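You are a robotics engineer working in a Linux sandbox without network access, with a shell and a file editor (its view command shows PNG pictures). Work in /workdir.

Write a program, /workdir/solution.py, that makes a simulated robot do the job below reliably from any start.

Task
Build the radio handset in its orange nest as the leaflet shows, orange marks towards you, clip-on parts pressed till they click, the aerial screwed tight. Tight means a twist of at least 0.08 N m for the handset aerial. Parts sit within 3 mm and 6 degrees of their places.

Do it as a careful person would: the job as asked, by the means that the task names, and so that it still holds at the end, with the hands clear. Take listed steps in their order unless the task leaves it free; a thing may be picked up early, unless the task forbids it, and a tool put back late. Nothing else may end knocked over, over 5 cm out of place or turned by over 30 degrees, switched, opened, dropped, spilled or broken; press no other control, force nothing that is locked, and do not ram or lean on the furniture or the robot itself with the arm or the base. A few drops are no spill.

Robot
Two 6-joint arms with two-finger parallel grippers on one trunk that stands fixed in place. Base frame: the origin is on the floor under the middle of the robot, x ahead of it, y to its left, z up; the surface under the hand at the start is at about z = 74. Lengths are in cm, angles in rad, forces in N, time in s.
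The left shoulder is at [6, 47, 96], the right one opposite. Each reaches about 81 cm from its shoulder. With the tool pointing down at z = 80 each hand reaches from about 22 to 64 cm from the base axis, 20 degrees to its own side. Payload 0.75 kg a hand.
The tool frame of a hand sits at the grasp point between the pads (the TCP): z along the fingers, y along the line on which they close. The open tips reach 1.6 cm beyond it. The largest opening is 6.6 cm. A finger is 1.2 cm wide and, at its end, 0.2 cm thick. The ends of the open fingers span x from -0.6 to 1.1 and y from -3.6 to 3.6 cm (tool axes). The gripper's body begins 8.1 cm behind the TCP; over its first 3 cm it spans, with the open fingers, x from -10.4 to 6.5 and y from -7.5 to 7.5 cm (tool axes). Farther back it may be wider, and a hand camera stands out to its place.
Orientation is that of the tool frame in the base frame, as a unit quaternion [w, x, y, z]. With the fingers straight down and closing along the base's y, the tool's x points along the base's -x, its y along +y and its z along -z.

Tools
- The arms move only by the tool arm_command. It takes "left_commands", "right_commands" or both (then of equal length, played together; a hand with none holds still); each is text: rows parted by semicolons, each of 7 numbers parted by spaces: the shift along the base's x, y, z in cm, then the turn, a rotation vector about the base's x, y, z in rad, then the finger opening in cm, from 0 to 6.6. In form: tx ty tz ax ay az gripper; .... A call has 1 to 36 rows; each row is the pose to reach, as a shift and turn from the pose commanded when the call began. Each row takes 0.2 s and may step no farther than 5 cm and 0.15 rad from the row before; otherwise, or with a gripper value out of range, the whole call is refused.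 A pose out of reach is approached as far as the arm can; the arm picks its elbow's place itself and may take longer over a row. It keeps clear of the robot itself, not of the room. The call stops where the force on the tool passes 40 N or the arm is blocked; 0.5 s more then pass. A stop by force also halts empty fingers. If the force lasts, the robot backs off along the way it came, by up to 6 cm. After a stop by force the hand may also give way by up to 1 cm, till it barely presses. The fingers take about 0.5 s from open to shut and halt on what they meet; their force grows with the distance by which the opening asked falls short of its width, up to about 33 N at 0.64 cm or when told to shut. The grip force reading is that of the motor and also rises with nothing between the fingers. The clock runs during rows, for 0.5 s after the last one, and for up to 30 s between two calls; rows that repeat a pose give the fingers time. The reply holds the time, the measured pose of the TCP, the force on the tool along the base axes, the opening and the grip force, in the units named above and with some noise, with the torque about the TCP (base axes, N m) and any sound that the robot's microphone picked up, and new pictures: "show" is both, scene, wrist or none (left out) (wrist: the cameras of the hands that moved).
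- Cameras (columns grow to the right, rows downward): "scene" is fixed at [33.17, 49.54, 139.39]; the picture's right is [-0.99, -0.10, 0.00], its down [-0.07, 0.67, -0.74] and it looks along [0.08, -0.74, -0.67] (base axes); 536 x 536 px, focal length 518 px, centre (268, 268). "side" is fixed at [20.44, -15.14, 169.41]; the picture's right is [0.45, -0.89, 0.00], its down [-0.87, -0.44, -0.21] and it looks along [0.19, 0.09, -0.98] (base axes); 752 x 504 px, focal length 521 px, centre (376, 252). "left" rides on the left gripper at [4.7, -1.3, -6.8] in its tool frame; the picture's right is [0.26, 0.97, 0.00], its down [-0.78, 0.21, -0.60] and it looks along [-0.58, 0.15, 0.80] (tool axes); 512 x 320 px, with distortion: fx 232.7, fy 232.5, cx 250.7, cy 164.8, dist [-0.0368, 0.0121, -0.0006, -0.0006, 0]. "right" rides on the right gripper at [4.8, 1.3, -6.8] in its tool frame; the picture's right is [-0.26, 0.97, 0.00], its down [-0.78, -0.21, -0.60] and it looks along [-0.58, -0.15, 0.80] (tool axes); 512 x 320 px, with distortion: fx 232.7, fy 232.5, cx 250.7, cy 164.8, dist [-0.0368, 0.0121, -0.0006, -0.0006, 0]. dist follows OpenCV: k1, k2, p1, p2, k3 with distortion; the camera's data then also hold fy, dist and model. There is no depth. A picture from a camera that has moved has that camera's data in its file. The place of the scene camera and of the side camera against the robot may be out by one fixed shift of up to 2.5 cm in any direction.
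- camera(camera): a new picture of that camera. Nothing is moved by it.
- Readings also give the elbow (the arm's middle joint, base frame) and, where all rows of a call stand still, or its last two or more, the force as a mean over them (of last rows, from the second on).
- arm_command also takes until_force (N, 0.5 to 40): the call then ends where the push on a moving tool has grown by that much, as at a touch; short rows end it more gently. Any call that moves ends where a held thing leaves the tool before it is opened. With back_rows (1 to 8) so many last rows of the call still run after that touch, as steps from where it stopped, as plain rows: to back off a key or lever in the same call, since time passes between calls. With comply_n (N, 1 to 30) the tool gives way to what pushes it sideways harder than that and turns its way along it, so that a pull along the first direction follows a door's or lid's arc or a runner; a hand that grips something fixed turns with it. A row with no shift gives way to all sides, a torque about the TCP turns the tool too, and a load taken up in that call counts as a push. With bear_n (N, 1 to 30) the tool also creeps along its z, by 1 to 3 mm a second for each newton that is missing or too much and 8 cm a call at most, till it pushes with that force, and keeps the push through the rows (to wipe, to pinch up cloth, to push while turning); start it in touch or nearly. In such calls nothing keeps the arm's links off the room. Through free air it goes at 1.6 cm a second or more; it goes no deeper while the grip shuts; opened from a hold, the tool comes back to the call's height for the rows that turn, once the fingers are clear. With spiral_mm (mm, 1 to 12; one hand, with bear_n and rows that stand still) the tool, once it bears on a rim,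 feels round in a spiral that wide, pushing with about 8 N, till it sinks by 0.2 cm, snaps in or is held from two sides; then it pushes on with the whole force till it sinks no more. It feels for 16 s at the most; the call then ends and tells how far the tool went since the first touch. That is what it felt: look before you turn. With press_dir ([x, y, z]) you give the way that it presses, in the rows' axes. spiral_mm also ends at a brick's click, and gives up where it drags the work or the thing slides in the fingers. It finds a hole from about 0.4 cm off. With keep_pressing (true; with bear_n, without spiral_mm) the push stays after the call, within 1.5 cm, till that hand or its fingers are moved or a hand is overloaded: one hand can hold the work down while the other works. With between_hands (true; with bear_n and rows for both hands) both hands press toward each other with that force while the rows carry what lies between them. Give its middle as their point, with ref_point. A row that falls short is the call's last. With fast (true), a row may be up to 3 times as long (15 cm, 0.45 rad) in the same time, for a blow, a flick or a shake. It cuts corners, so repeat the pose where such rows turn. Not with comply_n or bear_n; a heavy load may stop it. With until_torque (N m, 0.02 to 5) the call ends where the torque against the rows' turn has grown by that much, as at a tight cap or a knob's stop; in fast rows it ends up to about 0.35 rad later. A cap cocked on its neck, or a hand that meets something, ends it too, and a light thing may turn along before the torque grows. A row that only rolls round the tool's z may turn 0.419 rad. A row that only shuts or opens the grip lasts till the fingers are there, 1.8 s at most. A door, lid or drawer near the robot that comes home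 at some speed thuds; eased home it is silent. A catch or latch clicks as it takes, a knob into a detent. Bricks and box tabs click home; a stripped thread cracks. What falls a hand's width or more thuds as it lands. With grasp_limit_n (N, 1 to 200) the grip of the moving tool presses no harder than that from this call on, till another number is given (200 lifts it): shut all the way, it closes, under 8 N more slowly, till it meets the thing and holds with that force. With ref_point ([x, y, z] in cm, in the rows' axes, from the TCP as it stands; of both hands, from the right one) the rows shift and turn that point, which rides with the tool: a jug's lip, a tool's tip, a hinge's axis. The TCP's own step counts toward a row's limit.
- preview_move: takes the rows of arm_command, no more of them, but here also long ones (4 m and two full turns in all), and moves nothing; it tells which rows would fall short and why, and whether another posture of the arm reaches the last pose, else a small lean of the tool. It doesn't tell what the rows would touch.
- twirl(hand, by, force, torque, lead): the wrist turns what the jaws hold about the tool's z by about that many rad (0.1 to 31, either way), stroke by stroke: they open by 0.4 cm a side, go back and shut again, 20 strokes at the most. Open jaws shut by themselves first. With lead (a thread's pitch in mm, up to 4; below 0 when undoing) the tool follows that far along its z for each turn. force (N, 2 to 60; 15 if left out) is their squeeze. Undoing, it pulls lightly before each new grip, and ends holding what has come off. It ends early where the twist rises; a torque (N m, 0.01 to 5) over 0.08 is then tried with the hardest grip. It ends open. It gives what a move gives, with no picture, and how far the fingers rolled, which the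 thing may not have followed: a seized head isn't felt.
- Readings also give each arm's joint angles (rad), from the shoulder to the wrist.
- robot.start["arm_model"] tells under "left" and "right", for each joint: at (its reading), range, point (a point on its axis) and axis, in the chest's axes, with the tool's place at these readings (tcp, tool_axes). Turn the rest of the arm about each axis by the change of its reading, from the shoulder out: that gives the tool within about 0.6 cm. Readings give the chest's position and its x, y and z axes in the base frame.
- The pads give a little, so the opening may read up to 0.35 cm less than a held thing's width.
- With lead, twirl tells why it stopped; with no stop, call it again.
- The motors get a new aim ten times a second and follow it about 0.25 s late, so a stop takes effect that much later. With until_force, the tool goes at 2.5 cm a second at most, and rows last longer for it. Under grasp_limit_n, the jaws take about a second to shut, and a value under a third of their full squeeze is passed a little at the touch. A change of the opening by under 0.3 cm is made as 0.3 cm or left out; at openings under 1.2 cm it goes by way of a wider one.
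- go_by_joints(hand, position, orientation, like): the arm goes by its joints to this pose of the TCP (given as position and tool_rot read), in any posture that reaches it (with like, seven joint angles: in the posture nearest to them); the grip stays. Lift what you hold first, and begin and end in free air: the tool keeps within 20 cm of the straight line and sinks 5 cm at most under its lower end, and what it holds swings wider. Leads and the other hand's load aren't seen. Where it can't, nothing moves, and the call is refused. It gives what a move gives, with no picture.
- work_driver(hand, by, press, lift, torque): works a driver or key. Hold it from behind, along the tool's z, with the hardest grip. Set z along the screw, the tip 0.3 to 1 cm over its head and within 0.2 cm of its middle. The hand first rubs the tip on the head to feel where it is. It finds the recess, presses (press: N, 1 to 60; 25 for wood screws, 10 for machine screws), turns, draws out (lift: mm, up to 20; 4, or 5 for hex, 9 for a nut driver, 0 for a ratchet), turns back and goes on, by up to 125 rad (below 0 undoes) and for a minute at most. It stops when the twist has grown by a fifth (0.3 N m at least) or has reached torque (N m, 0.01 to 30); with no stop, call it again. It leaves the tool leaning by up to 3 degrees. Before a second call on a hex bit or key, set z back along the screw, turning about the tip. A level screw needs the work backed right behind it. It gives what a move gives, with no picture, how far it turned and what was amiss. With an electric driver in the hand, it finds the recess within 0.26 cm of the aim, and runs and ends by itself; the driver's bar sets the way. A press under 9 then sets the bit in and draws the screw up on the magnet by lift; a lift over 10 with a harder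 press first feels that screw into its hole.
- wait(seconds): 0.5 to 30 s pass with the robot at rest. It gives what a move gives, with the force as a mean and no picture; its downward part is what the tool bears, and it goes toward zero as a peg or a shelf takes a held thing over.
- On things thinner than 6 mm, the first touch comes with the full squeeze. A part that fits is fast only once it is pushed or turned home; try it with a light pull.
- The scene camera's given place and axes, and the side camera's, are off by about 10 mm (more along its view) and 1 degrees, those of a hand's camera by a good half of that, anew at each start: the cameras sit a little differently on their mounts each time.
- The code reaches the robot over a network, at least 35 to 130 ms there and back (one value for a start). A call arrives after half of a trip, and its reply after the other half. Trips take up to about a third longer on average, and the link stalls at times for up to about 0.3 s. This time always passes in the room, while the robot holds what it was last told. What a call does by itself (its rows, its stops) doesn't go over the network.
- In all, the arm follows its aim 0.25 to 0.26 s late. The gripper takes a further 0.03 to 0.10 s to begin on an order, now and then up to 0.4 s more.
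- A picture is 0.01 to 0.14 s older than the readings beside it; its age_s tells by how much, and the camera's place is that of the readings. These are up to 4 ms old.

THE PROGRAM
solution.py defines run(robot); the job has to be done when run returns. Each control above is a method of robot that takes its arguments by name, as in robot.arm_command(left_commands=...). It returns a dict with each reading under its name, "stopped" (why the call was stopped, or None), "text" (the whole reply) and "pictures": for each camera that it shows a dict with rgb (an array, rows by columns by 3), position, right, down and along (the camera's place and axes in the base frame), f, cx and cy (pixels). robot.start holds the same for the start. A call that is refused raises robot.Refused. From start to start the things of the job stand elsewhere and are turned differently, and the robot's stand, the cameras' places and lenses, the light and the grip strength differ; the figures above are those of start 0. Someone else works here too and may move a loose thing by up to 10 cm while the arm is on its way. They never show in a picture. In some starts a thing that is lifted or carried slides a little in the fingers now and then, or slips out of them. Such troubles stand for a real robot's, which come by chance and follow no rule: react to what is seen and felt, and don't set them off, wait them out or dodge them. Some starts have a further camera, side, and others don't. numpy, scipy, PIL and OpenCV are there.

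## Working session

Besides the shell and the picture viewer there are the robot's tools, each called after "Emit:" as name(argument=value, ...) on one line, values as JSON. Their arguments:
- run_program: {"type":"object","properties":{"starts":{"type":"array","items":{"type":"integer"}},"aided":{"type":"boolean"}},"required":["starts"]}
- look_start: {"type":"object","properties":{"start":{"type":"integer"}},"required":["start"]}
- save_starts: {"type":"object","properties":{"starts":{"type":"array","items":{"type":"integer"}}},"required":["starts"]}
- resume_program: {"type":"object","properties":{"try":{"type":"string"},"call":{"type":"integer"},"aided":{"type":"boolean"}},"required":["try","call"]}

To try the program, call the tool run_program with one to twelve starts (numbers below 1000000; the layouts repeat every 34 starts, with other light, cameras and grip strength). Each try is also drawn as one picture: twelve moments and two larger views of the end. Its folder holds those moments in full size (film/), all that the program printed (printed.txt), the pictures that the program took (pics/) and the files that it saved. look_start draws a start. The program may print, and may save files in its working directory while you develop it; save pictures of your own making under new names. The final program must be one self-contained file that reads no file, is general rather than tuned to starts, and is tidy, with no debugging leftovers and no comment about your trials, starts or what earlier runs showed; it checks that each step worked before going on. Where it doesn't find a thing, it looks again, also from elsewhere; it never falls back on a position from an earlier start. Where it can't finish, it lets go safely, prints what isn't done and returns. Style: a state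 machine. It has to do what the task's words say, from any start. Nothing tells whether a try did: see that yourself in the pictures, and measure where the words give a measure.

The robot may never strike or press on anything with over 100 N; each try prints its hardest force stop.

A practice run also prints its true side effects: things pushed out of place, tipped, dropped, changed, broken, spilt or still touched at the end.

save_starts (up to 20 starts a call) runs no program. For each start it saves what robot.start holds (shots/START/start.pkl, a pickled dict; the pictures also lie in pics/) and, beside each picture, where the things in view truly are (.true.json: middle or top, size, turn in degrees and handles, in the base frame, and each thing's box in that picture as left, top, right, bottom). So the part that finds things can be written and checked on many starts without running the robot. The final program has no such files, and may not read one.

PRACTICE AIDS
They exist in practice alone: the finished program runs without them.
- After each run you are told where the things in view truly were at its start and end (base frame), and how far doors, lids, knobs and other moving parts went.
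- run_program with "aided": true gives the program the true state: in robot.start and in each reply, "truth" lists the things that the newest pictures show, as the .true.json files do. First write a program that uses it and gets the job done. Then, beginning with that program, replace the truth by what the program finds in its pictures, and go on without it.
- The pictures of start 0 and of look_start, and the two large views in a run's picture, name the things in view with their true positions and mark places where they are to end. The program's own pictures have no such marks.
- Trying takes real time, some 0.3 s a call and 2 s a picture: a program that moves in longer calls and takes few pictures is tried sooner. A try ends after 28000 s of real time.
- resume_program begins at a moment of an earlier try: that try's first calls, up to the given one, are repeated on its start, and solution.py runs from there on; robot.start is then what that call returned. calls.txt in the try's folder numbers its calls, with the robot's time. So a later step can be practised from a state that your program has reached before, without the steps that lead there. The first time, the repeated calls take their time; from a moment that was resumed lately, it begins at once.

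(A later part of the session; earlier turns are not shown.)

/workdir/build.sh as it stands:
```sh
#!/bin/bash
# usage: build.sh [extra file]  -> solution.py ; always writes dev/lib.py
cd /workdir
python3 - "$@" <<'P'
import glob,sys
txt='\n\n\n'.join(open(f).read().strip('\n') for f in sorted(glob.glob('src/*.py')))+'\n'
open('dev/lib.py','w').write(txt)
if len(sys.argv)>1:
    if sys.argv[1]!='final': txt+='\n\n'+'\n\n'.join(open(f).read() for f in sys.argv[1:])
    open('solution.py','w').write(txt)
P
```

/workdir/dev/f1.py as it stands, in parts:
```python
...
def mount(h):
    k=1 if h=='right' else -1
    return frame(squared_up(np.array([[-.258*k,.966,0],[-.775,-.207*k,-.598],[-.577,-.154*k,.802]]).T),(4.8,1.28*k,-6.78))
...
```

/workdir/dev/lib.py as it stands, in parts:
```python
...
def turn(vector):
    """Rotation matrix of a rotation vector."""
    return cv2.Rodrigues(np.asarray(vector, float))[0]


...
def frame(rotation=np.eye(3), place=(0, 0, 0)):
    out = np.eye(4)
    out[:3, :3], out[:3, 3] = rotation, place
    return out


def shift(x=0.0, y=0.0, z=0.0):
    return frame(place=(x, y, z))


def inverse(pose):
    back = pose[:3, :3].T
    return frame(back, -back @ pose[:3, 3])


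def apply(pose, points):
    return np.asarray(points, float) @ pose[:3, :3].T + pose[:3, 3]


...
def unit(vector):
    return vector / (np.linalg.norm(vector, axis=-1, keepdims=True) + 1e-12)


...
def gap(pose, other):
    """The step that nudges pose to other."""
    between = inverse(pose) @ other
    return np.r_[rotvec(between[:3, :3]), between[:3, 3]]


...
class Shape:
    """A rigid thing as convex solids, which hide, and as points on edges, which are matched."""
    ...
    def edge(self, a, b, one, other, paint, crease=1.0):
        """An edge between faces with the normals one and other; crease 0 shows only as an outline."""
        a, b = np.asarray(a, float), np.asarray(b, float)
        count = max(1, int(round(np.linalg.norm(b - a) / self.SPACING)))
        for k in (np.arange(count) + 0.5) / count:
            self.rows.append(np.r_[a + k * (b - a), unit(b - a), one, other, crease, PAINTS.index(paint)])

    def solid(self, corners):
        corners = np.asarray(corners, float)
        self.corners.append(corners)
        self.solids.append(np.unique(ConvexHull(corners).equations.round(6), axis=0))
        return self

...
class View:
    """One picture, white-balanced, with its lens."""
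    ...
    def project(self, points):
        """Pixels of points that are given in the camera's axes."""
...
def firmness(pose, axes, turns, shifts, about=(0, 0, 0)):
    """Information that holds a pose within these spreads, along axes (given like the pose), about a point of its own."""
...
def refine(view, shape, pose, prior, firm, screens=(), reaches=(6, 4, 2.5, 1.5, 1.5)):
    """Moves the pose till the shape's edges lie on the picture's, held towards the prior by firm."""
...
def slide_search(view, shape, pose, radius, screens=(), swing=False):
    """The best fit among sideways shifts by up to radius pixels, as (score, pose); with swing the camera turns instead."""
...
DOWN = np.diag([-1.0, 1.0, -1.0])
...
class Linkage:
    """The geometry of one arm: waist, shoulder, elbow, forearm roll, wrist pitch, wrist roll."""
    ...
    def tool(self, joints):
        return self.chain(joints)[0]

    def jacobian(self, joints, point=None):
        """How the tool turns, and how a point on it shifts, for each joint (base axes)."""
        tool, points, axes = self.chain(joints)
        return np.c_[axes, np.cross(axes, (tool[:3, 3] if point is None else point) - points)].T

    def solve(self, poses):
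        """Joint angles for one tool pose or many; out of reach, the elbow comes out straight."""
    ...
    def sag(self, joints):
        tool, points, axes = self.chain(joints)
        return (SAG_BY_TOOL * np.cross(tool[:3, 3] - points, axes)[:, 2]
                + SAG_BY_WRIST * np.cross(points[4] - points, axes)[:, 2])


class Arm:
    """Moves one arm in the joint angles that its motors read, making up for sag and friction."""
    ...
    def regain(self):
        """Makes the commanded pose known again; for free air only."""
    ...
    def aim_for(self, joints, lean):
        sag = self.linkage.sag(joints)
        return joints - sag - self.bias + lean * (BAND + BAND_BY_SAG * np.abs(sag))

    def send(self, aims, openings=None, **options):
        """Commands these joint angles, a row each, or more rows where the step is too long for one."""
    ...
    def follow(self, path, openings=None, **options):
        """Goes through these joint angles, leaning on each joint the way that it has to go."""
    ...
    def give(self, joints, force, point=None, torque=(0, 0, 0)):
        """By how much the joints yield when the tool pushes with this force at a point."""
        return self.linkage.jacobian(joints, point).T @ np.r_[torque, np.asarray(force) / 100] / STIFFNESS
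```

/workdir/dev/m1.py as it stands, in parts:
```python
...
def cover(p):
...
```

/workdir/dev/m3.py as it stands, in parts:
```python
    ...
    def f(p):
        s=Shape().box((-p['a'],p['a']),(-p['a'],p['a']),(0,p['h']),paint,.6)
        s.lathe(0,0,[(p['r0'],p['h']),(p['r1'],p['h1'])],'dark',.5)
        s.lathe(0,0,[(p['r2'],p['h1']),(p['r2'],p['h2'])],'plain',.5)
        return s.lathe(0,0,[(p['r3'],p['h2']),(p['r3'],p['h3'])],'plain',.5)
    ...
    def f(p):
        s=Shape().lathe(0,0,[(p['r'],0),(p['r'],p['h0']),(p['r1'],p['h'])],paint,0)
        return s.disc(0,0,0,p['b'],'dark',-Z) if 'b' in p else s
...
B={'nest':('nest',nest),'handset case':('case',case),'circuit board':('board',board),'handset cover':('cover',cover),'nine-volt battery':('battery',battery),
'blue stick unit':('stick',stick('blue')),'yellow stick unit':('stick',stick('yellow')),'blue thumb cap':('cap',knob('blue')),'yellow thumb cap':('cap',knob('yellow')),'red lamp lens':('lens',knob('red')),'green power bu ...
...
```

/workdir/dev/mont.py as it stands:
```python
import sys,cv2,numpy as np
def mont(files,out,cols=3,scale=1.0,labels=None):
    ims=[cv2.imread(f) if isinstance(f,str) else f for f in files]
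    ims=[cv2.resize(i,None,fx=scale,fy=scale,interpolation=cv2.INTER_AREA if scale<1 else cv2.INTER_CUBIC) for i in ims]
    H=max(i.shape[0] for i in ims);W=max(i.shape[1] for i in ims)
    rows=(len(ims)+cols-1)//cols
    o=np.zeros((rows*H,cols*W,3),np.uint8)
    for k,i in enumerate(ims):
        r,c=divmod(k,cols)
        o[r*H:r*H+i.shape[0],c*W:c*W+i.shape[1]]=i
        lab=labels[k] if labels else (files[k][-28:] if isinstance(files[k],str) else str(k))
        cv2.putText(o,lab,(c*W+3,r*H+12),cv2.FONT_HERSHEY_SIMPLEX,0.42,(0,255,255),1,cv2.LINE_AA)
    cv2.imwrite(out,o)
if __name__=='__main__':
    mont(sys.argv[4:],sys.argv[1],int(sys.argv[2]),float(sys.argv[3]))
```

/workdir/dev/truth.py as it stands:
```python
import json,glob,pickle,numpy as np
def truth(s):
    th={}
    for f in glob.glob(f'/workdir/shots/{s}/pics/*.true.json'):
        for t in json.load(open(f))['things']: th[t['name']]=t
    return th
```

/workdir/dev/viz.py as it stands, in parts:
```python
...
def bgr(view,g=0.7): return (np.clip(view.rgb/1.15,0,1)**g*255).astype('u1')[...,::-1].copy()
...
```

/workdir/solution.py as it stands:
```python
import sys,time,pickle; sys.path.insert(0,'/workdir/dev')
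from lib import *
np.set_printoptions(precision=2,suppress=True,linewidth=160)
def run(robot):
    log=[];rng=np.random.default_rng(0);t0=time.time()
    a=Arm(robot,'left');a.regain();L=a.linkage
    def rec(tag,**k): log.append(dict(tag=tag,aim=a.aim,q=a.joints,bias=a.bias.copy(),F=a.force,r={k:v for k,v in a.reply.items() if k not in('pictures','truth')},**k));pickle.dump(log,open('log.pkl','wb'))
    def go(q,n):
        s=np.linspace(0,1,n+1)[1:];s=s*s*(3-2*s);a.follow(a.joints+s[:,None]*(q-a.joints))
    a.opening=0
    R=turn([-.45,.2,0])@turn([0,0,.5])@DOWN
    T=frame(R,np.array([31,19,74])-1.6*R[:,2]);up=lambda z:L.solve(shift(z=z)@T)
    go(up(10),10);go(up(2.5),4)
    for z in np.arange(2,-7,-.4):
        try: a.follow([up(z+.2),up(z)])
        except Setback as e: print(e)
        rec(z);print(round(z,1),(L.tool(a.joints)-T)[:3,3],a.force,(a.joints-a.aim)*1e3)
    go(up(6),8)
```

```bash
cd /workdir; sed -i 's/^STIFFNESS = .*/STIFFNESS = np.array([200.0, 265.0, 227.0, 60.0, 90.0, 30.0])/' src/40_arm.py; ./build.sh; cat > dev/t2.py <<'E'
import sys,time,pickle; sys.path.insert(0,'/workdir/dev')
from lib import *
def run(robot):
    log=[];rng=np.random.default_rng(0);t0=time.time()
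    a=Arm(robot,'left');a.regain();L=a.linkage
    def rec(tag,**k): log.append(dict(tag=tag,aim=a.aim,q=a.joints,bias=a.bias.copy(),F=a.force,r={k:v for k,v in a.reply.items() if k not in('pictures','truth')},**k));pickle.dump(log,open('log.pkl','wb'))
    def go(q,n):
        s=np.linspace(0,1,n+1)[1:];s=s*s*(3-2*s);a.follow(a.joints+s[:,None]*(q-a.joints))
    a.opening=0
    for k,(R,p) in enumerate(((turn([-.45,.2,0])@turn([0,0,.5])@DOWN,(31,19,74)),(turn([-.5,-.3,0])@turn([0,0,-1.0])@DOWN,(55,15,74)))):
        T=frame(R,np.array(p)-1.6*R[:,2]);up=lambda z:L.solve(shift(z=z)@T)
        go(up(12),10);go(up(2.5),4);rec(('hover',k),goal=up(2.5))
        for i in range(4):
            goal=L.solve(shift(*rng.normal(0,.15,3))@shift(z=2.5)@T)
            for j in range(3):
                a.follow([goal]);rec(('fine',k,i,j),goal=goal);a.bias=a.bias+.5*(a.joints-goal)
        for z in np.arange(2,-3,-.4):
            a.follow([up(z+.2),up(z)])
            if (L.tool(a.joints)-T)[2,3]>z+.25: break
        rec(('touch',k))
        q=a.joints;tip=apply(L.tool(q),[.3,0,1.6])
        try:
            for F in ((0,0,-5),(0,0,-12),(0,0,-20),(0,0,-26),(7,0,-20),(-7,0,-20),(0,7,-20),(0,-7,-20),(5,5,-20),(-5,-5,-20),(0,0,-20),(0,0,-10),(0,0,-3)):
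                aim=a.aim_for(q,0)+a.give(q,F,tip);a.send([a.aim+(aim-a.aim)*f for f in(.5,1,1,1)]);rec(('press',k,F),tip=tip)
        except Setback as e: print(e)
        go(up(12),6);rec(('up',k),goal=up(12))
E
cp dev/t2.py solution.py
```

```text
(no output)
```

Emit:
run_program(starts=[1], aided=true)

```text
start 1: the program ran to its end; ended at 80 s after 70 calls; force stops 0; side effects: none; picture: runs/012_start1/film.png
truly, at the start (base frame, cm): handset case middle [34.2, 0.8, 74.8], turned -108.0 degrees; nine-volt battery middle [45.4, -33.3, 74.8], turned -144.0 degrees; circuit board middle [45.5, 15.8, 74.8], turned -108.0 degrees; radio crystal middle [38.5, -17.0, 74.4], turned 138.0 degrees; green power button middle [36.5, -12.7, 74.6], turned 180.0 degrees; blue stick unit middle [30.4, -29.2, 75.3], turned -85.0 degrees; yellow stick unit middle [37.0, -29.4, 75.3], turned -155.0 degrees; handset cover middle [58.0, -9.1, 76.0], turned -88.0 degrees; handset aerial middle [51.0, -24.9, 78.5], turned -107.0 degrees; red lamp lens middle [57.2, 3.9, 74.7], turned -132.0 degrees; blue thumb cap middle [56.2, -20.5, 74.7], turned 14.0 degrees; yellow thumb cap middle [52.5, -11.4, 74.7], turned -165.0 degrees; new white gear middle [40.2, 30.5, 75.1], turned -90.0 degrees; green gear middle [47.2, 40.9, 76.2], turned -90.0 degrees; handset leaflet middle [76.8, -6.6, 87.3], turned -98.0 degrees
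truly, at the end (base frame, cm): handset case middle [34.2, 0.8, 74.8], turned -108.0 degrees; nine-volt battery middle [45.4, -33.3, 74.8], turned -144.0 degrees; circuit board middle [45.5, 15.8, 74.8], turned -108.0 degrees; radio crystal middle [38.5, -17.0, 74.4], turned 138.0 degrees; green power button middle [36.5, -12.7, 74.6], turned 180.0 degrees; blue stick unit middle [30.4, -29.2, 75.3], turned -85.0 degrees; yellow stick unit middle [37.0, -29.4, 75.3], turned -155.0 degrees; handset cover middle [58.0, -9.1, 76.0], turned -88.0 degrees; handset aerial middle [51.0, -24.9, 78.5], turned -107.0 degrees; red lamp lens middle [57.2, 3.9, 74.7], turned -132.0 degrees; blue thumb cap middle [56.2, -20.5, 74.7], turned 14.0 degrees; yellow thumb cap middle [52.5, -11.4, 74.7], turned -165.0 degrees; new white gear middle [40.2, 30.5, 75.1], turned -90.0 degrees; green gear middle [47.2, 40.9, 76.2], turned -90.0 degrees; handset leaflet middle [76.8, -6.6, 87.3], turned -98.0 degrees; orange gear middle [47.2, 44.2, 75.9], turned -90.0 degrees
```

```bash
cd /workdir/dev; cat > a4.py <<'E'
from viz import *
np.set_printoptions(precision=1)
L=pickle.load(open('../runs/012_start1/log.pkl','rb'));K=Linkage('left',[0,0,96]);A=[];B=[]
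for l in L:
    T=K.tool(l['q'])
    if 'goal' in l: G=K.tool(l['goal']);print(l['tag'],10*(T-G)[:3,3],1e3*gap(G,T)[:3])
    if 'tip' in l:
        p=apply(T,[.3,0,1.6]);J=K.jacobian(l['q'],p);tau=J[3:].T@l['F']/100;o=l['q']-l['aim']-K.sag(l['q']);A.append(o);B.append(tau)
        print(l['tag'],l['F'],10*(p-l['tip']),tau,o*1e3,l['r']['left_ft_torque'])
A=np.array(A);B=np.array(B)
for sl in(slice(0,13),slice(13,None)):
  for j in range(6):
    x=np.polyfit(A[sl,j],B[sl,j],1);y=np.polyfit(B[sl,j],A[sl,j],1);print(j,x,1/y[0],np.corrcoef(A[sl,j],B[sl,j])[0,1].round(2))
E
python3 a4.py
```

```text
('hover', 0) [-1.5  0.4  0.2] [-2.1 -0.9 -2.7]
('fine', 0, 0, 0) [-1.7  0.2 -1. ] [-3.5  0.4  0.5]
('fine', 0, 0, 1) [ 0.3 -0.4  0.2] [4.4 3.2 0.5]
('fine', 0, 0, 2) [ 0.4  0.3 -0.7] [-2.2 -3.2  0.8]
('fine', 0, 1, 0) [ 0.3 -0.   0.3] [ 1.4 -0.2  2.7]
('fine', 0, 1, 1) [ 0.1 -0.1  0.5] [ 1.3 -0.   3.4]
('fine', 0, 1, 2) [-0.5 -0.6  0.1] [0.4 4.2 1.4]
('fine', 0, 2, 0) [-0.4  0.3  0.2] [-2.6  0.2 -3.2]
('fine', 0, 2, 1) [ 1.4 -0.8  0.5] [-0.2 -3.2  0.8]
('fine', 0, 2, 2) [-1.   1.1 -1. ] [ 1.4  0.7 -1.1]
('fine', 0, 3, 0) [ 0.2  1.7 -1. ] [-6.3  0.  -2.4]
('fine', 0, 3, 1) [0.6 0.2 0.2] [ 1.9  2.3 -7.9]
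('fine', 0, 3, 2) [-0.8 -0.5  0.1] [-1.6  2.6 -1.7]
('press', 0, (0, 0, -5)) [1.9 2.3 9.2] [-0.   0.1  0.2] [-1.1 -3.4 -1.7  0.3  0.1  0. ] [-2.7 -4.  -3.4  5.9  8.4 -0.4] [0.03, 0.25, -0.06]
('press', 0, (0, 0, -12)) [-0.6  1.2 10.9] [0.  0.2 0.1] [-0.1 -3.7 -1.3  0.4  0.8  0. ] [ -2.5 -14.   -7.2  13.1  11.2  -4.2] [-0.06, 0.19, 0.02]
('press', 0, (0, 0, -20)) [-1.8  1.1 16.7] [0.  0.2 0.1] [ 0.2 -5.6 -1.8  0.7  1.4  0. ] [ -1.8 -25.4 -12.6  19.   15.3  -2. ] [-0.12, -0.06, 0.12]
('press', 0, (0, 0, -26)) [-1.5  1.  22.7] [ 0.1  0.3 -0. ] [ 0.2 -7.8 -2.9  1.   1.7  0. ] [ -1.1 -33.9 -16.7  22.1  17.5  -1.8] [-0.18, -0.05, 0.06]
('press', 0, (7, 0, -20)) [-5.8  3.2 19. ] [0.1 0.2 0. ] [ 0.8 -5.4 -0.1  0.4  2.3  0. ] [ 10.1 -21.3  -1.6   9.1  28.8  -2.3] [-0.14, 0.28, -0.08]
('press', 0, (-7, 0, -20)) [ 4.7 -1.4 17.1] [-0.1  0.3  0.1] [-1.  -7.2 -4.9  1.2  0.1  0. ] [ -9.6 -31.2 -24.5  17.   -2.7   0.4] [-0.12, -0.18, 0.1]
('press', 0, (0, 7, -20)) [-2.7 -2.7 17.9] [0.  0.3 0. ] [ 1.4 -6.3 -2.6  1.1  1.7  0. ] [  9.1 -29.4 -20.6  25.6  15.5   0.6] [-0.26, -0.09, 0.15]
('press', 0, (0, -7, -20)) [-2.8  6.9 18.8] [0.1 0.1 0.1] [-0.9 -5.5 -0.3  0.1  1.5 -0. ] [ -9.8 -22.1  -6.6   1.5  13.2  -2.5] [0.14, 0.01, 0.0]
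('press', 0, (5, 5, -20)) [-2.4 -0.2 19.2] [0.1 0.2 0.1] [ 0.7 -6.5 -2.3  0.9  1.7  0. ] [ 13.6 -24.8 -10.8  18.6  26.5   3.2] [-0.19, 0.36, -0.07]
('press', 0, (-5, -5, -20)) [ 2.6  2.7 16.1] [-0.1  0.3  0.1] [-1.4 -6.  -2.9  0.6  0.4  0. ] [-12.8 -27.7 -16.1   5.3   0.1   2.9] [0.01, -0.19, -0.07]
('press', 0, (0, 0, -20)) [-2.2  1.6 17.1] [0.  0.2 0.1] [ 0.2 -5.6 -1.6  0.6  1.4  0. ] [ -0.5 -25.7 -13.9  12.6  15.1   3. ] [-0.12, 0.05, 0.01]
('press', 0, (0, 0, -10)) [-0.1  2.5 11.6] [0.  0.1 0.2] [-0.6 -3.9 -1.2  0.3  0.7  0. ] [ -1.5 -12.1  -5.4  10.5   8.2  -7.3] [0.02, 0.2, -0.08]
('press', 0, (0, 0, -3)) [-1.5  1.6  2.5] [-0.1  0.   0.3] [ 0.  -0.5  0.5 -0.1  0.4 -0. ] [-0.3 -2.5 -2.5 -2.7  5.   5.5] [-0.05, 0.14, 0.01]
('up', 0) [ 0.2 -0.3  0.3] [1.7 0.5 3.2]
('hover', 1) [ 0.5 -1.   1.3] [-4.9 -4.7  4.6]
('fine', 1, 0, 0) [ 1.7 -0.3  0.3] [-6.  -3.   1.2]
('fine', 1, 0, 1) [ 0.1  0.1 -0.6] [-0.6  3.6  1.4]
('fine', 1, 0, 2) [-0.4 -0.4 -0.4] [ 1.8  2.7 -0.1]
('fine', 1, 1, 0) [-1.5 -1.4  0.1] [ 2.2 -4.9 -0.6]
('fine', 1, 1, 1) [-0.6 -0.2  0.3] [-3.   1.6  4. ]
('fine', 1, 1, 2) [-0.4 -0.2  0.4] [-3.4  1.2  4. ]
('fine', 1, 2, 0) [-0.6 -0.5  0.7] [-0.3  0.   0.9]
('fine', 1, 2, 1) [0.3 0.2 0.4] [ 0.  -0.3  3.1]
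('fine', 1, 2, 2) [ 0.3 -0.   0.1] [ 1.7 -1.7 -2.6]
('fine', 1, 3, 0) [-0.3  2.2 -0.7] [ 1.  -2.8 -9.4]
('fine', 1, 3, 1) [ 1.  -0.2  1.1] [-2.1 -1.7  2.9]
('fine', 1, 3, 2) [-0.1 -0.4  0.3] [ 3.4 -1.1 -4.4]
('press', 1, (0, 0, -5)) [-1.6  1.1  4.1] [ 0.1 -0.1  0.1] [-0.  -2.  -0.6  0.1  0.1  0. ] [  0.6 -11.4  -4.9   1.4  -3.4  -0.7] [0.08, -0.02, 0.06]
('press', 1, (0, 0, -12)) [-1.   0.4  9.4] [ 0.1  0.  -0. ] [ 0.1 -5.2 -2.6  0.4 -0.2  0. ] [  0.7 -26.9 -14.1   7.   -8.3  -0.7] [-0.08, -0.16, 0.06]
('press', 1, (0, 0, -20)) [ 6.7 -3.8 13.5] [ 0.1  0.1 -0. ] [-0.3 -9.5 -7.3  0.9 -1.8 -0. ] [  1.7 -45.9 -22.   15.1 -18.    1.3] [-0.18, -0.05, -0.09]
('press', 1, (0, 0, -26)) [ 2.8 -1.6 20.1] [ 0.2  0.2 -0.1] [ -0.1 -12.4  -7.8   1.1  -1.4  -0. ] [  1.9 -58.9 -30.5  19.8 -21.9   1.3] [-0.05, -0.1, -0.02]
('press', 1, (7, 0, -20)) [-4.2  1.  15.8] [ 0.3  0.  -0.1] [ 0.8 -8.3 -3.5  0.6  0.1  0. ] [ 12.3 -39.7 -13.4  15.3   0.1  -4.1] [0.04, 0.02, 0.11]
('press', 1, (-7, 0, -20)) [ 5.5 -2.  14.1] [ 0.1  0.2 -0. ] [-0.7 -9.5 -6.8  0.8 -1.6 -0. ] [-10.5 -50.2 -34.4  15.8 -30.1   1.7] [-0.07, -0.44, 0.05]
('press', 1, (0, 7, -20)) [ 4.  -5.4 14.9] [ 0.2  0.1 -0. ] [  1.4 -10.   -7.2   1.1  -1.2  -0. ] [ 19.3 -47.8 -29.7  17.3 -12.    2.7] [-0.09, 0.0, -0.07]
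('press', 1, (0, -7, -20)) [ 0.8  1.9 14.6] [ 0.1  0.1 -0.1] [-1.2 -8.5 -4.7  0.5 -0.9 -0. ] [-16.8 -42.1 -18.8   8.9 -17.7  -3.1] [0.05, -0.28, 0.05]
('press', 1, (5, 5, -20)) [ 2.3 -4.2 15.4] [ 0.3  0.  -0.1] [ 1.3 -9.9 -6.5  1.1 -0.9  0. ] [ 21.2 -42.9 -20.   24.2  -1.5  -7. ] [0.0, 0.14, 0.0]
('press', 1, (-5, -5, -20)) [ 3.8 -0.4 13.1] [ 0.   0.1 -0. ] [-1.  -8.4 -5.6  0.7 -1.3 -0. ] [-19.4 -46.6 -28.9   5.1 -26.4   1.6] [-0.12, -0.5, 0.13]
('press', 1, (0, 0, -20)) [ 0.9 -1.  15.3] [ 0.2  0.1 -0.1] [ 0.2 -9.2 -5.5  0.8 -0.8 -0. ] [  0.5 -44.2 -25.7  13.2 -12.3   1.3] [-0.17, 0.06, 0.06]
('press', 1, (0, 0, -10)) [ 5.6 -3.5  5.4] [0.  0.  0.1] [-0.1 -4.6 -4.2  0.6 -1.2 -0. ] [  0.  -22.7 -10.7  10.3  -6.2  -5.7] [0.0, -0.03, 0.01]
('press', 1, (0, 0, -3)) [ 2.4 -1.  -0.2] [-0.1 -0.   0.2] [-0.3 -0.4 -0.9  0.1 -0.4 -0. ] [ 1.5 -7.9 -0.9 -4.1 -4.1  2.3] [0.03, -0.22, 0.02]
('up', 1) [1.2 0.8 0.5] [-3.9  1.2  3.5]
0 [95.4 -0. ] 122.64815064742652 0.88
1 [181.   -1.4] 203.9745730498957 0.94
2 [173.5   0.1] 221.0106528606136 0.89
3 [43.1  0. ] 54.23927237279216 0.89
4 [69.6  0.2] 86.86022391168225 0.9
5 [0.3 0. ] 18.617908242173904 0.13
0 [64.5 -0.1] 68.39918063722494 0.97
1 [220.5   0.7] 227.0190538352742 0.99
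2 [204.9  -0.9] 258.4533904021173 0.89
3 [40.4  0.2] 48.417832429826866 0.91
4 [48.  -0.3] 86.3398678795307 0.75
5 [-0.6 -0. ] -5.317261549404262 -0.34
```

```bash
cd /workdir; sed -i 's/^STIFFNESS = .*/STIFFNESS = np.array([90.0, 225.0, 215.0, 48.0, 78.0, 20.0])/' src/40_arm.py
cat > src/35_hand.py <<'E'
# ---------------------------------------------------------------- the gripper

TIP = 1.6
PAD_X = 0.34
# Sections of a finger: z, then its span along x and, from the pad outwards, along y.
FINGER = np.array([(TIP, -0.154, 0.833, 0.0, 0.162), (-0.9, -1.019, 1.343, 0.232, 1.245), (-2.2, -1.6, 1.6, 0.25, 1.85),
                   (-5.5, -3.4, 1.6, 0.25, 2.0)])
KNUCKLE = np.array([(-3.0, -1.0, 2.15, 0.6, 4.4), (-5.5, -3.0, 2.2, 0.6, 4.4)])


def section(row, width, side):
    z, x0, x1, y0, y1 = row
    return np.array([(x0, y0, z), (x1, y0, z), (x1, y1, z), (x0, y1, z)]) * [1, side, 1] + side * width / 2 * Y


def finger_shape(width):
    """The outlines of the fingers' ends."""
    shape = Shape()
    for side in (-1, 1):
        tip, root = (section(row, width, side) for row in FINGER[:2])
        shape.solid(np.vstack([tip, root]))
        normals = unit(np.cross(tip - root, np.roll(root, -1, axis=0) - root))
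        normals *= np.sign((normals * (root - shape.corners[-1].mean(axis=0))).sum(axis=1, keepdims=True))
        for k in range(4):
            shape.edge(tip[k], root[k], normals[k - 1], normals[k], 'dark', 0)
            shape.edge(tip[k], tip[(k + 1) % 4], normals[k], Z, 'dark', 0)
    return shape


def block_fingers(view, mount, width):
    """Marks the pixels that the fingers cover."""
    for side, rows in product((-1, 1), (FINGER[:2], FINGER[1:3], FINGER[2:], KNUCKLE)):
        corners = np.vstack([section(row, width, side) for row in rows])
        pixels = view.project(apply(inverse(mount), corners))
        cv2.fillConvexPoly(view.blocked, cv2.convexHull(np.round(pixels).astype(np.int32)), 1)
    view.blocked = cv2.dilate(view.blocked, cv2.getStructuringElement(cv2.MORPH_ELLIPSE, (7, 7)))


def find_mount(view, told, width):
    """Where the camera truly sits on the gripper, from the fingers in its picture."""
    shape, prior = finger_shape(width), inverse(told)
    firm = firmness(prior, np.eye(3), 0.006, [0.35, 0.35, 0.7], about=told[:3, 3])
    starts = sorted((slide_search(view, shape, shift(z=z) @ prior, 28) for z in np.arange(-1.6, 1.7, 0.4)), key=lambda s: -s[0])
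    match = max((refine(view, shape, pose, prior, firm) for _, pose in starts[:3]), key=lambda m: m.share)
    return inverse(match.pose), match.share
E
./build.sh; cd dev; cat > f3.py <<'E'
from viz import *
from f1 import mount
log,_=pickle.load(open('../runs/007_start21/log.pkl','rb'));ims=[]
for l in log:
    v=View(l[2]);h=l[1];w=l[3][h+'_width']
    if w>6.5: M,sh=find_mount(v,mount(h),w);print(sh,M[:3,3])
    if w>6.5 or 3<w<4 or .5<w<1.5:
        block_fingers(v,M,w);im=bgr(v,.5);cv2.drawContours(im,cv2.findContours(v.blocked,cv2.RETR_LIST,cv2.CHAIN_APPROX_NONE)[0],-1,(0,255,255));ims.append(im)
mont(ims,'../tmp/m.png',3,1)
S=[]
for s in range(34):
    st=pickle.load(open(f'../shots/{s}/start.pkl','rb'))
    for h in('left','right'): S.append(find_mount(View(st['pictures'][h]),mount(h),6.6)[1])
print(np.sort(S))
E
OPENBLAS_NUM_THREADS=1 python3 f3.py
```

```text
0.8982618711693029 [ 5.378 -1.443 -6.915]
0.9934377199625881 [ 5.473  1.451 -7.989]
[0.879 0.887 0.93  0.942 0.943 0.948 0.949 0.954 0.955 0.956 0.958 0.959 0.961 0.961 0.963 0.963 0.964 0.967 0.968 0.969 0.97  0.97  0.971 0.972 0.972 0.972
 0.973 0.973 0.973 0.975 0.975 0.976 0.977 0.977 0.977 0.977 0.978 0.978 0.979 0.979 0.979 0.979 0.979 0.979 0.98  0.981 0.981 0.981 0.982 0.983 0.983 0.983
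 0.984 0.985 0.986 0.987 0.987 0.987 0.987 0.988 0.988 0.988 0.989 0.99  0.991 0.992 0.992 0.992]
```

View /workdir/tmp/m.png

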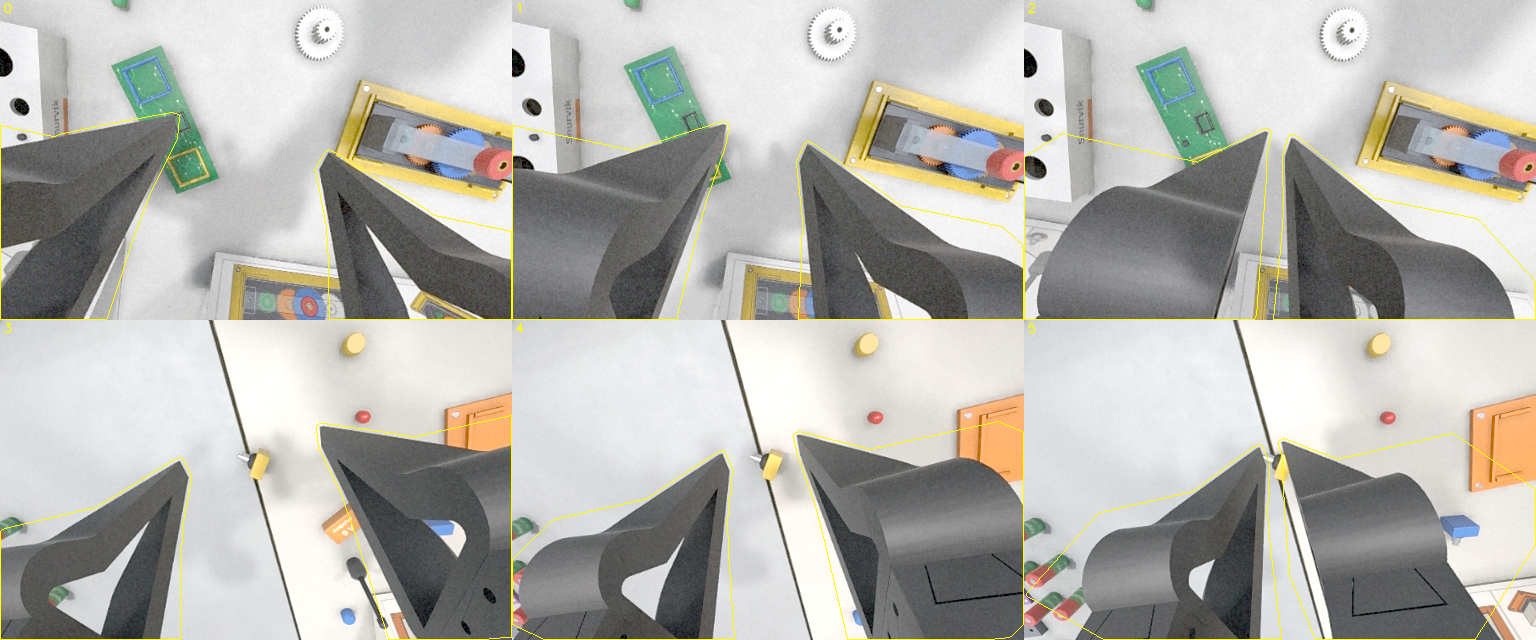

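```bash
cd /workdir; sed -i 's/^KNUCKLE = .*/KNUCKLE = np.array([(-3.0, -1.0, 1.8, 0.6, 3.4), (-5.5, -3.0, 2.0, 0.6, 4.0)])/' src/35_hand.py; ./build.sh; cd dev; cat > z1.py <<'E'
from m4 import *
P,WW,V,sh=pickle.load(open('m4.pkl','rb'))
ims=[]
for i,(d,C,l) in enumerate(V):
    n=l[0]
    if n in('radio crystal','red lamp lens','green power button','yellow thumb cap') :
        v=View(l[2]);f=B[n][1](P[B[n][0]]);c=apply(inverse(C)@WW[d][n],f.centre);u=v.project(c)
        if c[2]>14.5: continue
        im=cv2.getRectSubPix(bgr(v,.8),(56,56),tuple(map(float,u)));ims.append(cv2.resize(im,None,fx=4,fy=4,interpolation=cv2.INTER_CUBIC))
mont(ims[:21],'../tmp/m.png',7,1)
for k in P: print(k,' '.join('%s=%.2f'%x for x in P[k].items()))
E
python3 z1.py
```

```text
board b0=1.13 b1=1.20 fx=4.21 fa=1.35 ft=0.21 fh=0.27 cx=0.00 cy=1.10 ca=0.67 cb=0.42 ct=0.23 ch=0.31 px=1.10 py=-1.30 pr=0.30 ph=0.28 l0=4.83 l1=6.41 ly=2.24
cover h=3.14 hx=4.21 hy=0.00 hr=1.08 bx=1.11 by=-1.30 br=0.70 lx=-1.30 ly=-1.40 lr=0.29 lh=0.28 ax=0.01 ay=1.46 ar=0.24 ah=0.73 mx=1.66 m0=0.02 m1=0.65
case f=0.26 h=1.03 t=0.23 e0=4.65 eh=1.11 px=5.73 py=1.29 pr=0.33 ph=0.32 bx=-0.05 by=-0.00 ba=2.37 bb=1.42 bt=0.14 bh=0.03 mx=2.03 m0=0.35 m1=1.07
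nest z=0.36 a=9.16 b=4.39 sx=8.60 sy=3.72 sh=0.01 sr=0.26 g0=4.68 f0=7.19 f1=7.42 y0=3.01 y1=3.29 fh=0.14
battery a0=2.40 a1=2.03 b=1.25 h=1.54 ty=0.62 r1=0.35 r2=0.27
stick a=1.30 h=1.25 r0=0.94 r1=0.60 h1=1.87 r2=0.44 h2=2.61 r3=0.28 h3=3.08
cap r=0.88 h0=1.06 r1=0.81 h=1.27
lens r=0.59 h0=0.79 r1=0.46 h=1.17
button r=0.57 h0=2.10 r1=0.42 h=2.46 b=0.51
aerial r=0.95 h0=1.94 h1=2.62 r1=0.27 h2=8.14 r2=0.37 h=8.89
crystal a=0.65 b=0.40 h=1.40
```

View /workdir/tmp/m.png

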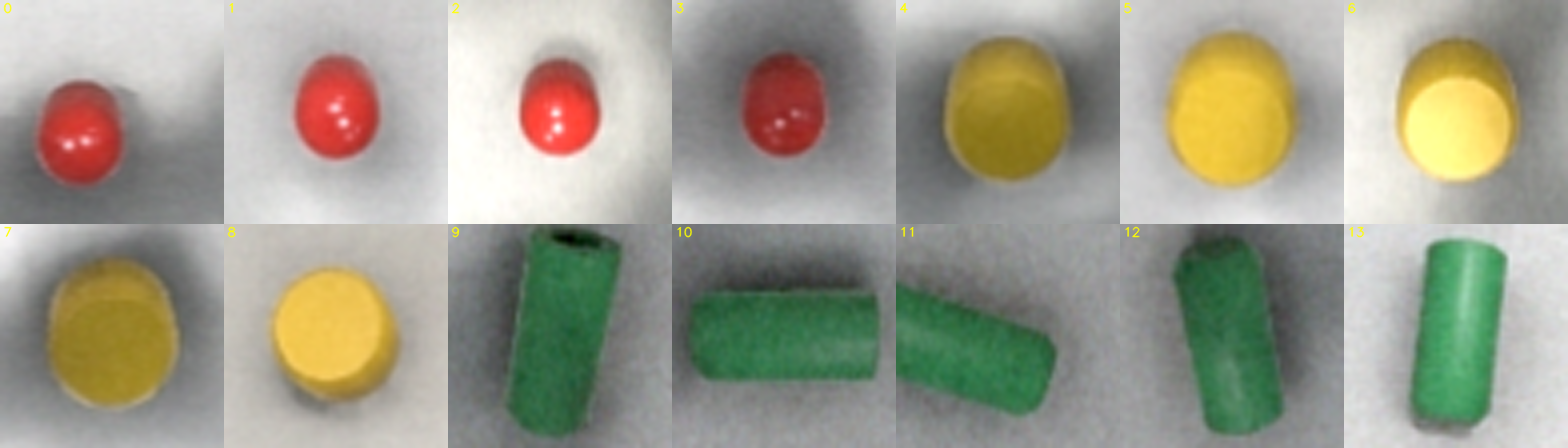

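```bash
cd /workdir/dev; cat > z2.py <<'E'
from m4 import *
P,WW,V,sh=pickle.load(open('m4.pkl','rb'))
ims=[]
for i,(d,C,l) in enumerate(V):
    n=l[0]
    if n in('radio crystal',) :
        v=View(l[2]);f=B[n][1](P[B[n][0]]);c=apply(inverse(C)@WW[d][n],f.centre);u=v.project(c)
        im=cv2.getRectSubPix(bgr(v,1),(44,44),tuple(map(float,u)));ims.append(cv2.resize(im,None,fx=6,fy=6,interpolation=cv2.INTER_CUBIC))
mont(ims[:21],'../tmp/m.png',6,1)
for n,t in truth(21).items(): print(n,t['size'],t.get('foot_top_z'),t['tilt'])
E
python3 z2.py; grep -n "def cover" -A14 m1.py
```

```text
handset case [14.0, 5.8, 1.6] [74.0, 75.6] 0
nine-volt battery [4.8, 2.6, 1.7] [74.0, 75.7] 0
circuit board [12.8, 4.6, 1.6] [74.0, 75.6] 0
radio crystal [1.3, 0.8, 1.4] [74.0, 74.8] 90
green power button [1.2, 1.2, 2.5] [74.0, 75.2] 90
blue stick unit [2.6, 2.6, 3.2] [74.0, 76.6] 90
yellow stick unit [2.6, 2.6, 3.2] [74.0, 76.6] 90
handset cover [14.0, 5.8, 4.0] [74.0, 78.0] 0
handset aerial [2.0, 2.0, 9.0] [74.0, 83.0] 0
red lamp lens [1.2, 1.2, 1.4] [74.0, 75.3] 0
blue thumb cap [1.8, 1.8, 1.4] [74.0, 75.4] 0
yellow thumb cap [1.8, 1.8, 1.4] [74.0, 75.4] 0
handset leaflet [42.0, 19.3, 26.5] [74.0, 100.5] 0
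new white gear [4.2, 4.2, 2.2] [74.0, 76.2] 0
22:def cover(p):
23-    s=Shape()
24-    s.box((-7,7),(-2.9,2.9),(0,p['h']),'plain')
25-    for x in(-1,1): s.disc(x*p['hx'],p['hy'],p['h'],p['hr'],'dark')
26-    s.disc(p['bx'],p['by'],p['h'],p['br'],'dark')
27-    s.lathe(p['lx'],p['ly'],[(p['lr'],p['h']),(p['lr'],p['h']+p['lh'])],'dark')
28-    s.lathe(p['ax'],p['ay'],[(p['ar'],p['h']),(p['ar'],p['h']+p['ah'])],'plain')
29-    s.patch([(x,-2.9,z) for x,z in((-p['mx'],p['m0']),(p['mx'],p['m0']),(p['mx'],p['m1']),(-p['mx'],p['m1']))],-Y,'orange')
30-    return s
31-if __name__=='__main__':
32-    par=dict(h=3.3,hx=4.2,hy=0,hr=1.1,bx=1.2,by=-1.3,br=.7,lx=-1.2,ly=-1.4,lr=.25,lh=.4,ax=0,ay=1.4,ar=.25,ah=.7,mx=1.5,m0=.15,m1=.7)
33-    obs=[]
34-    for i in (28,30,31,34,35,36,37,38):
35-        v=mkview(i);m=coarse(v,cover(par),tpose('handset cover'));print(i,m.share,m.count);
36-        if m.count>40: obs.append([v,m.pose])
```

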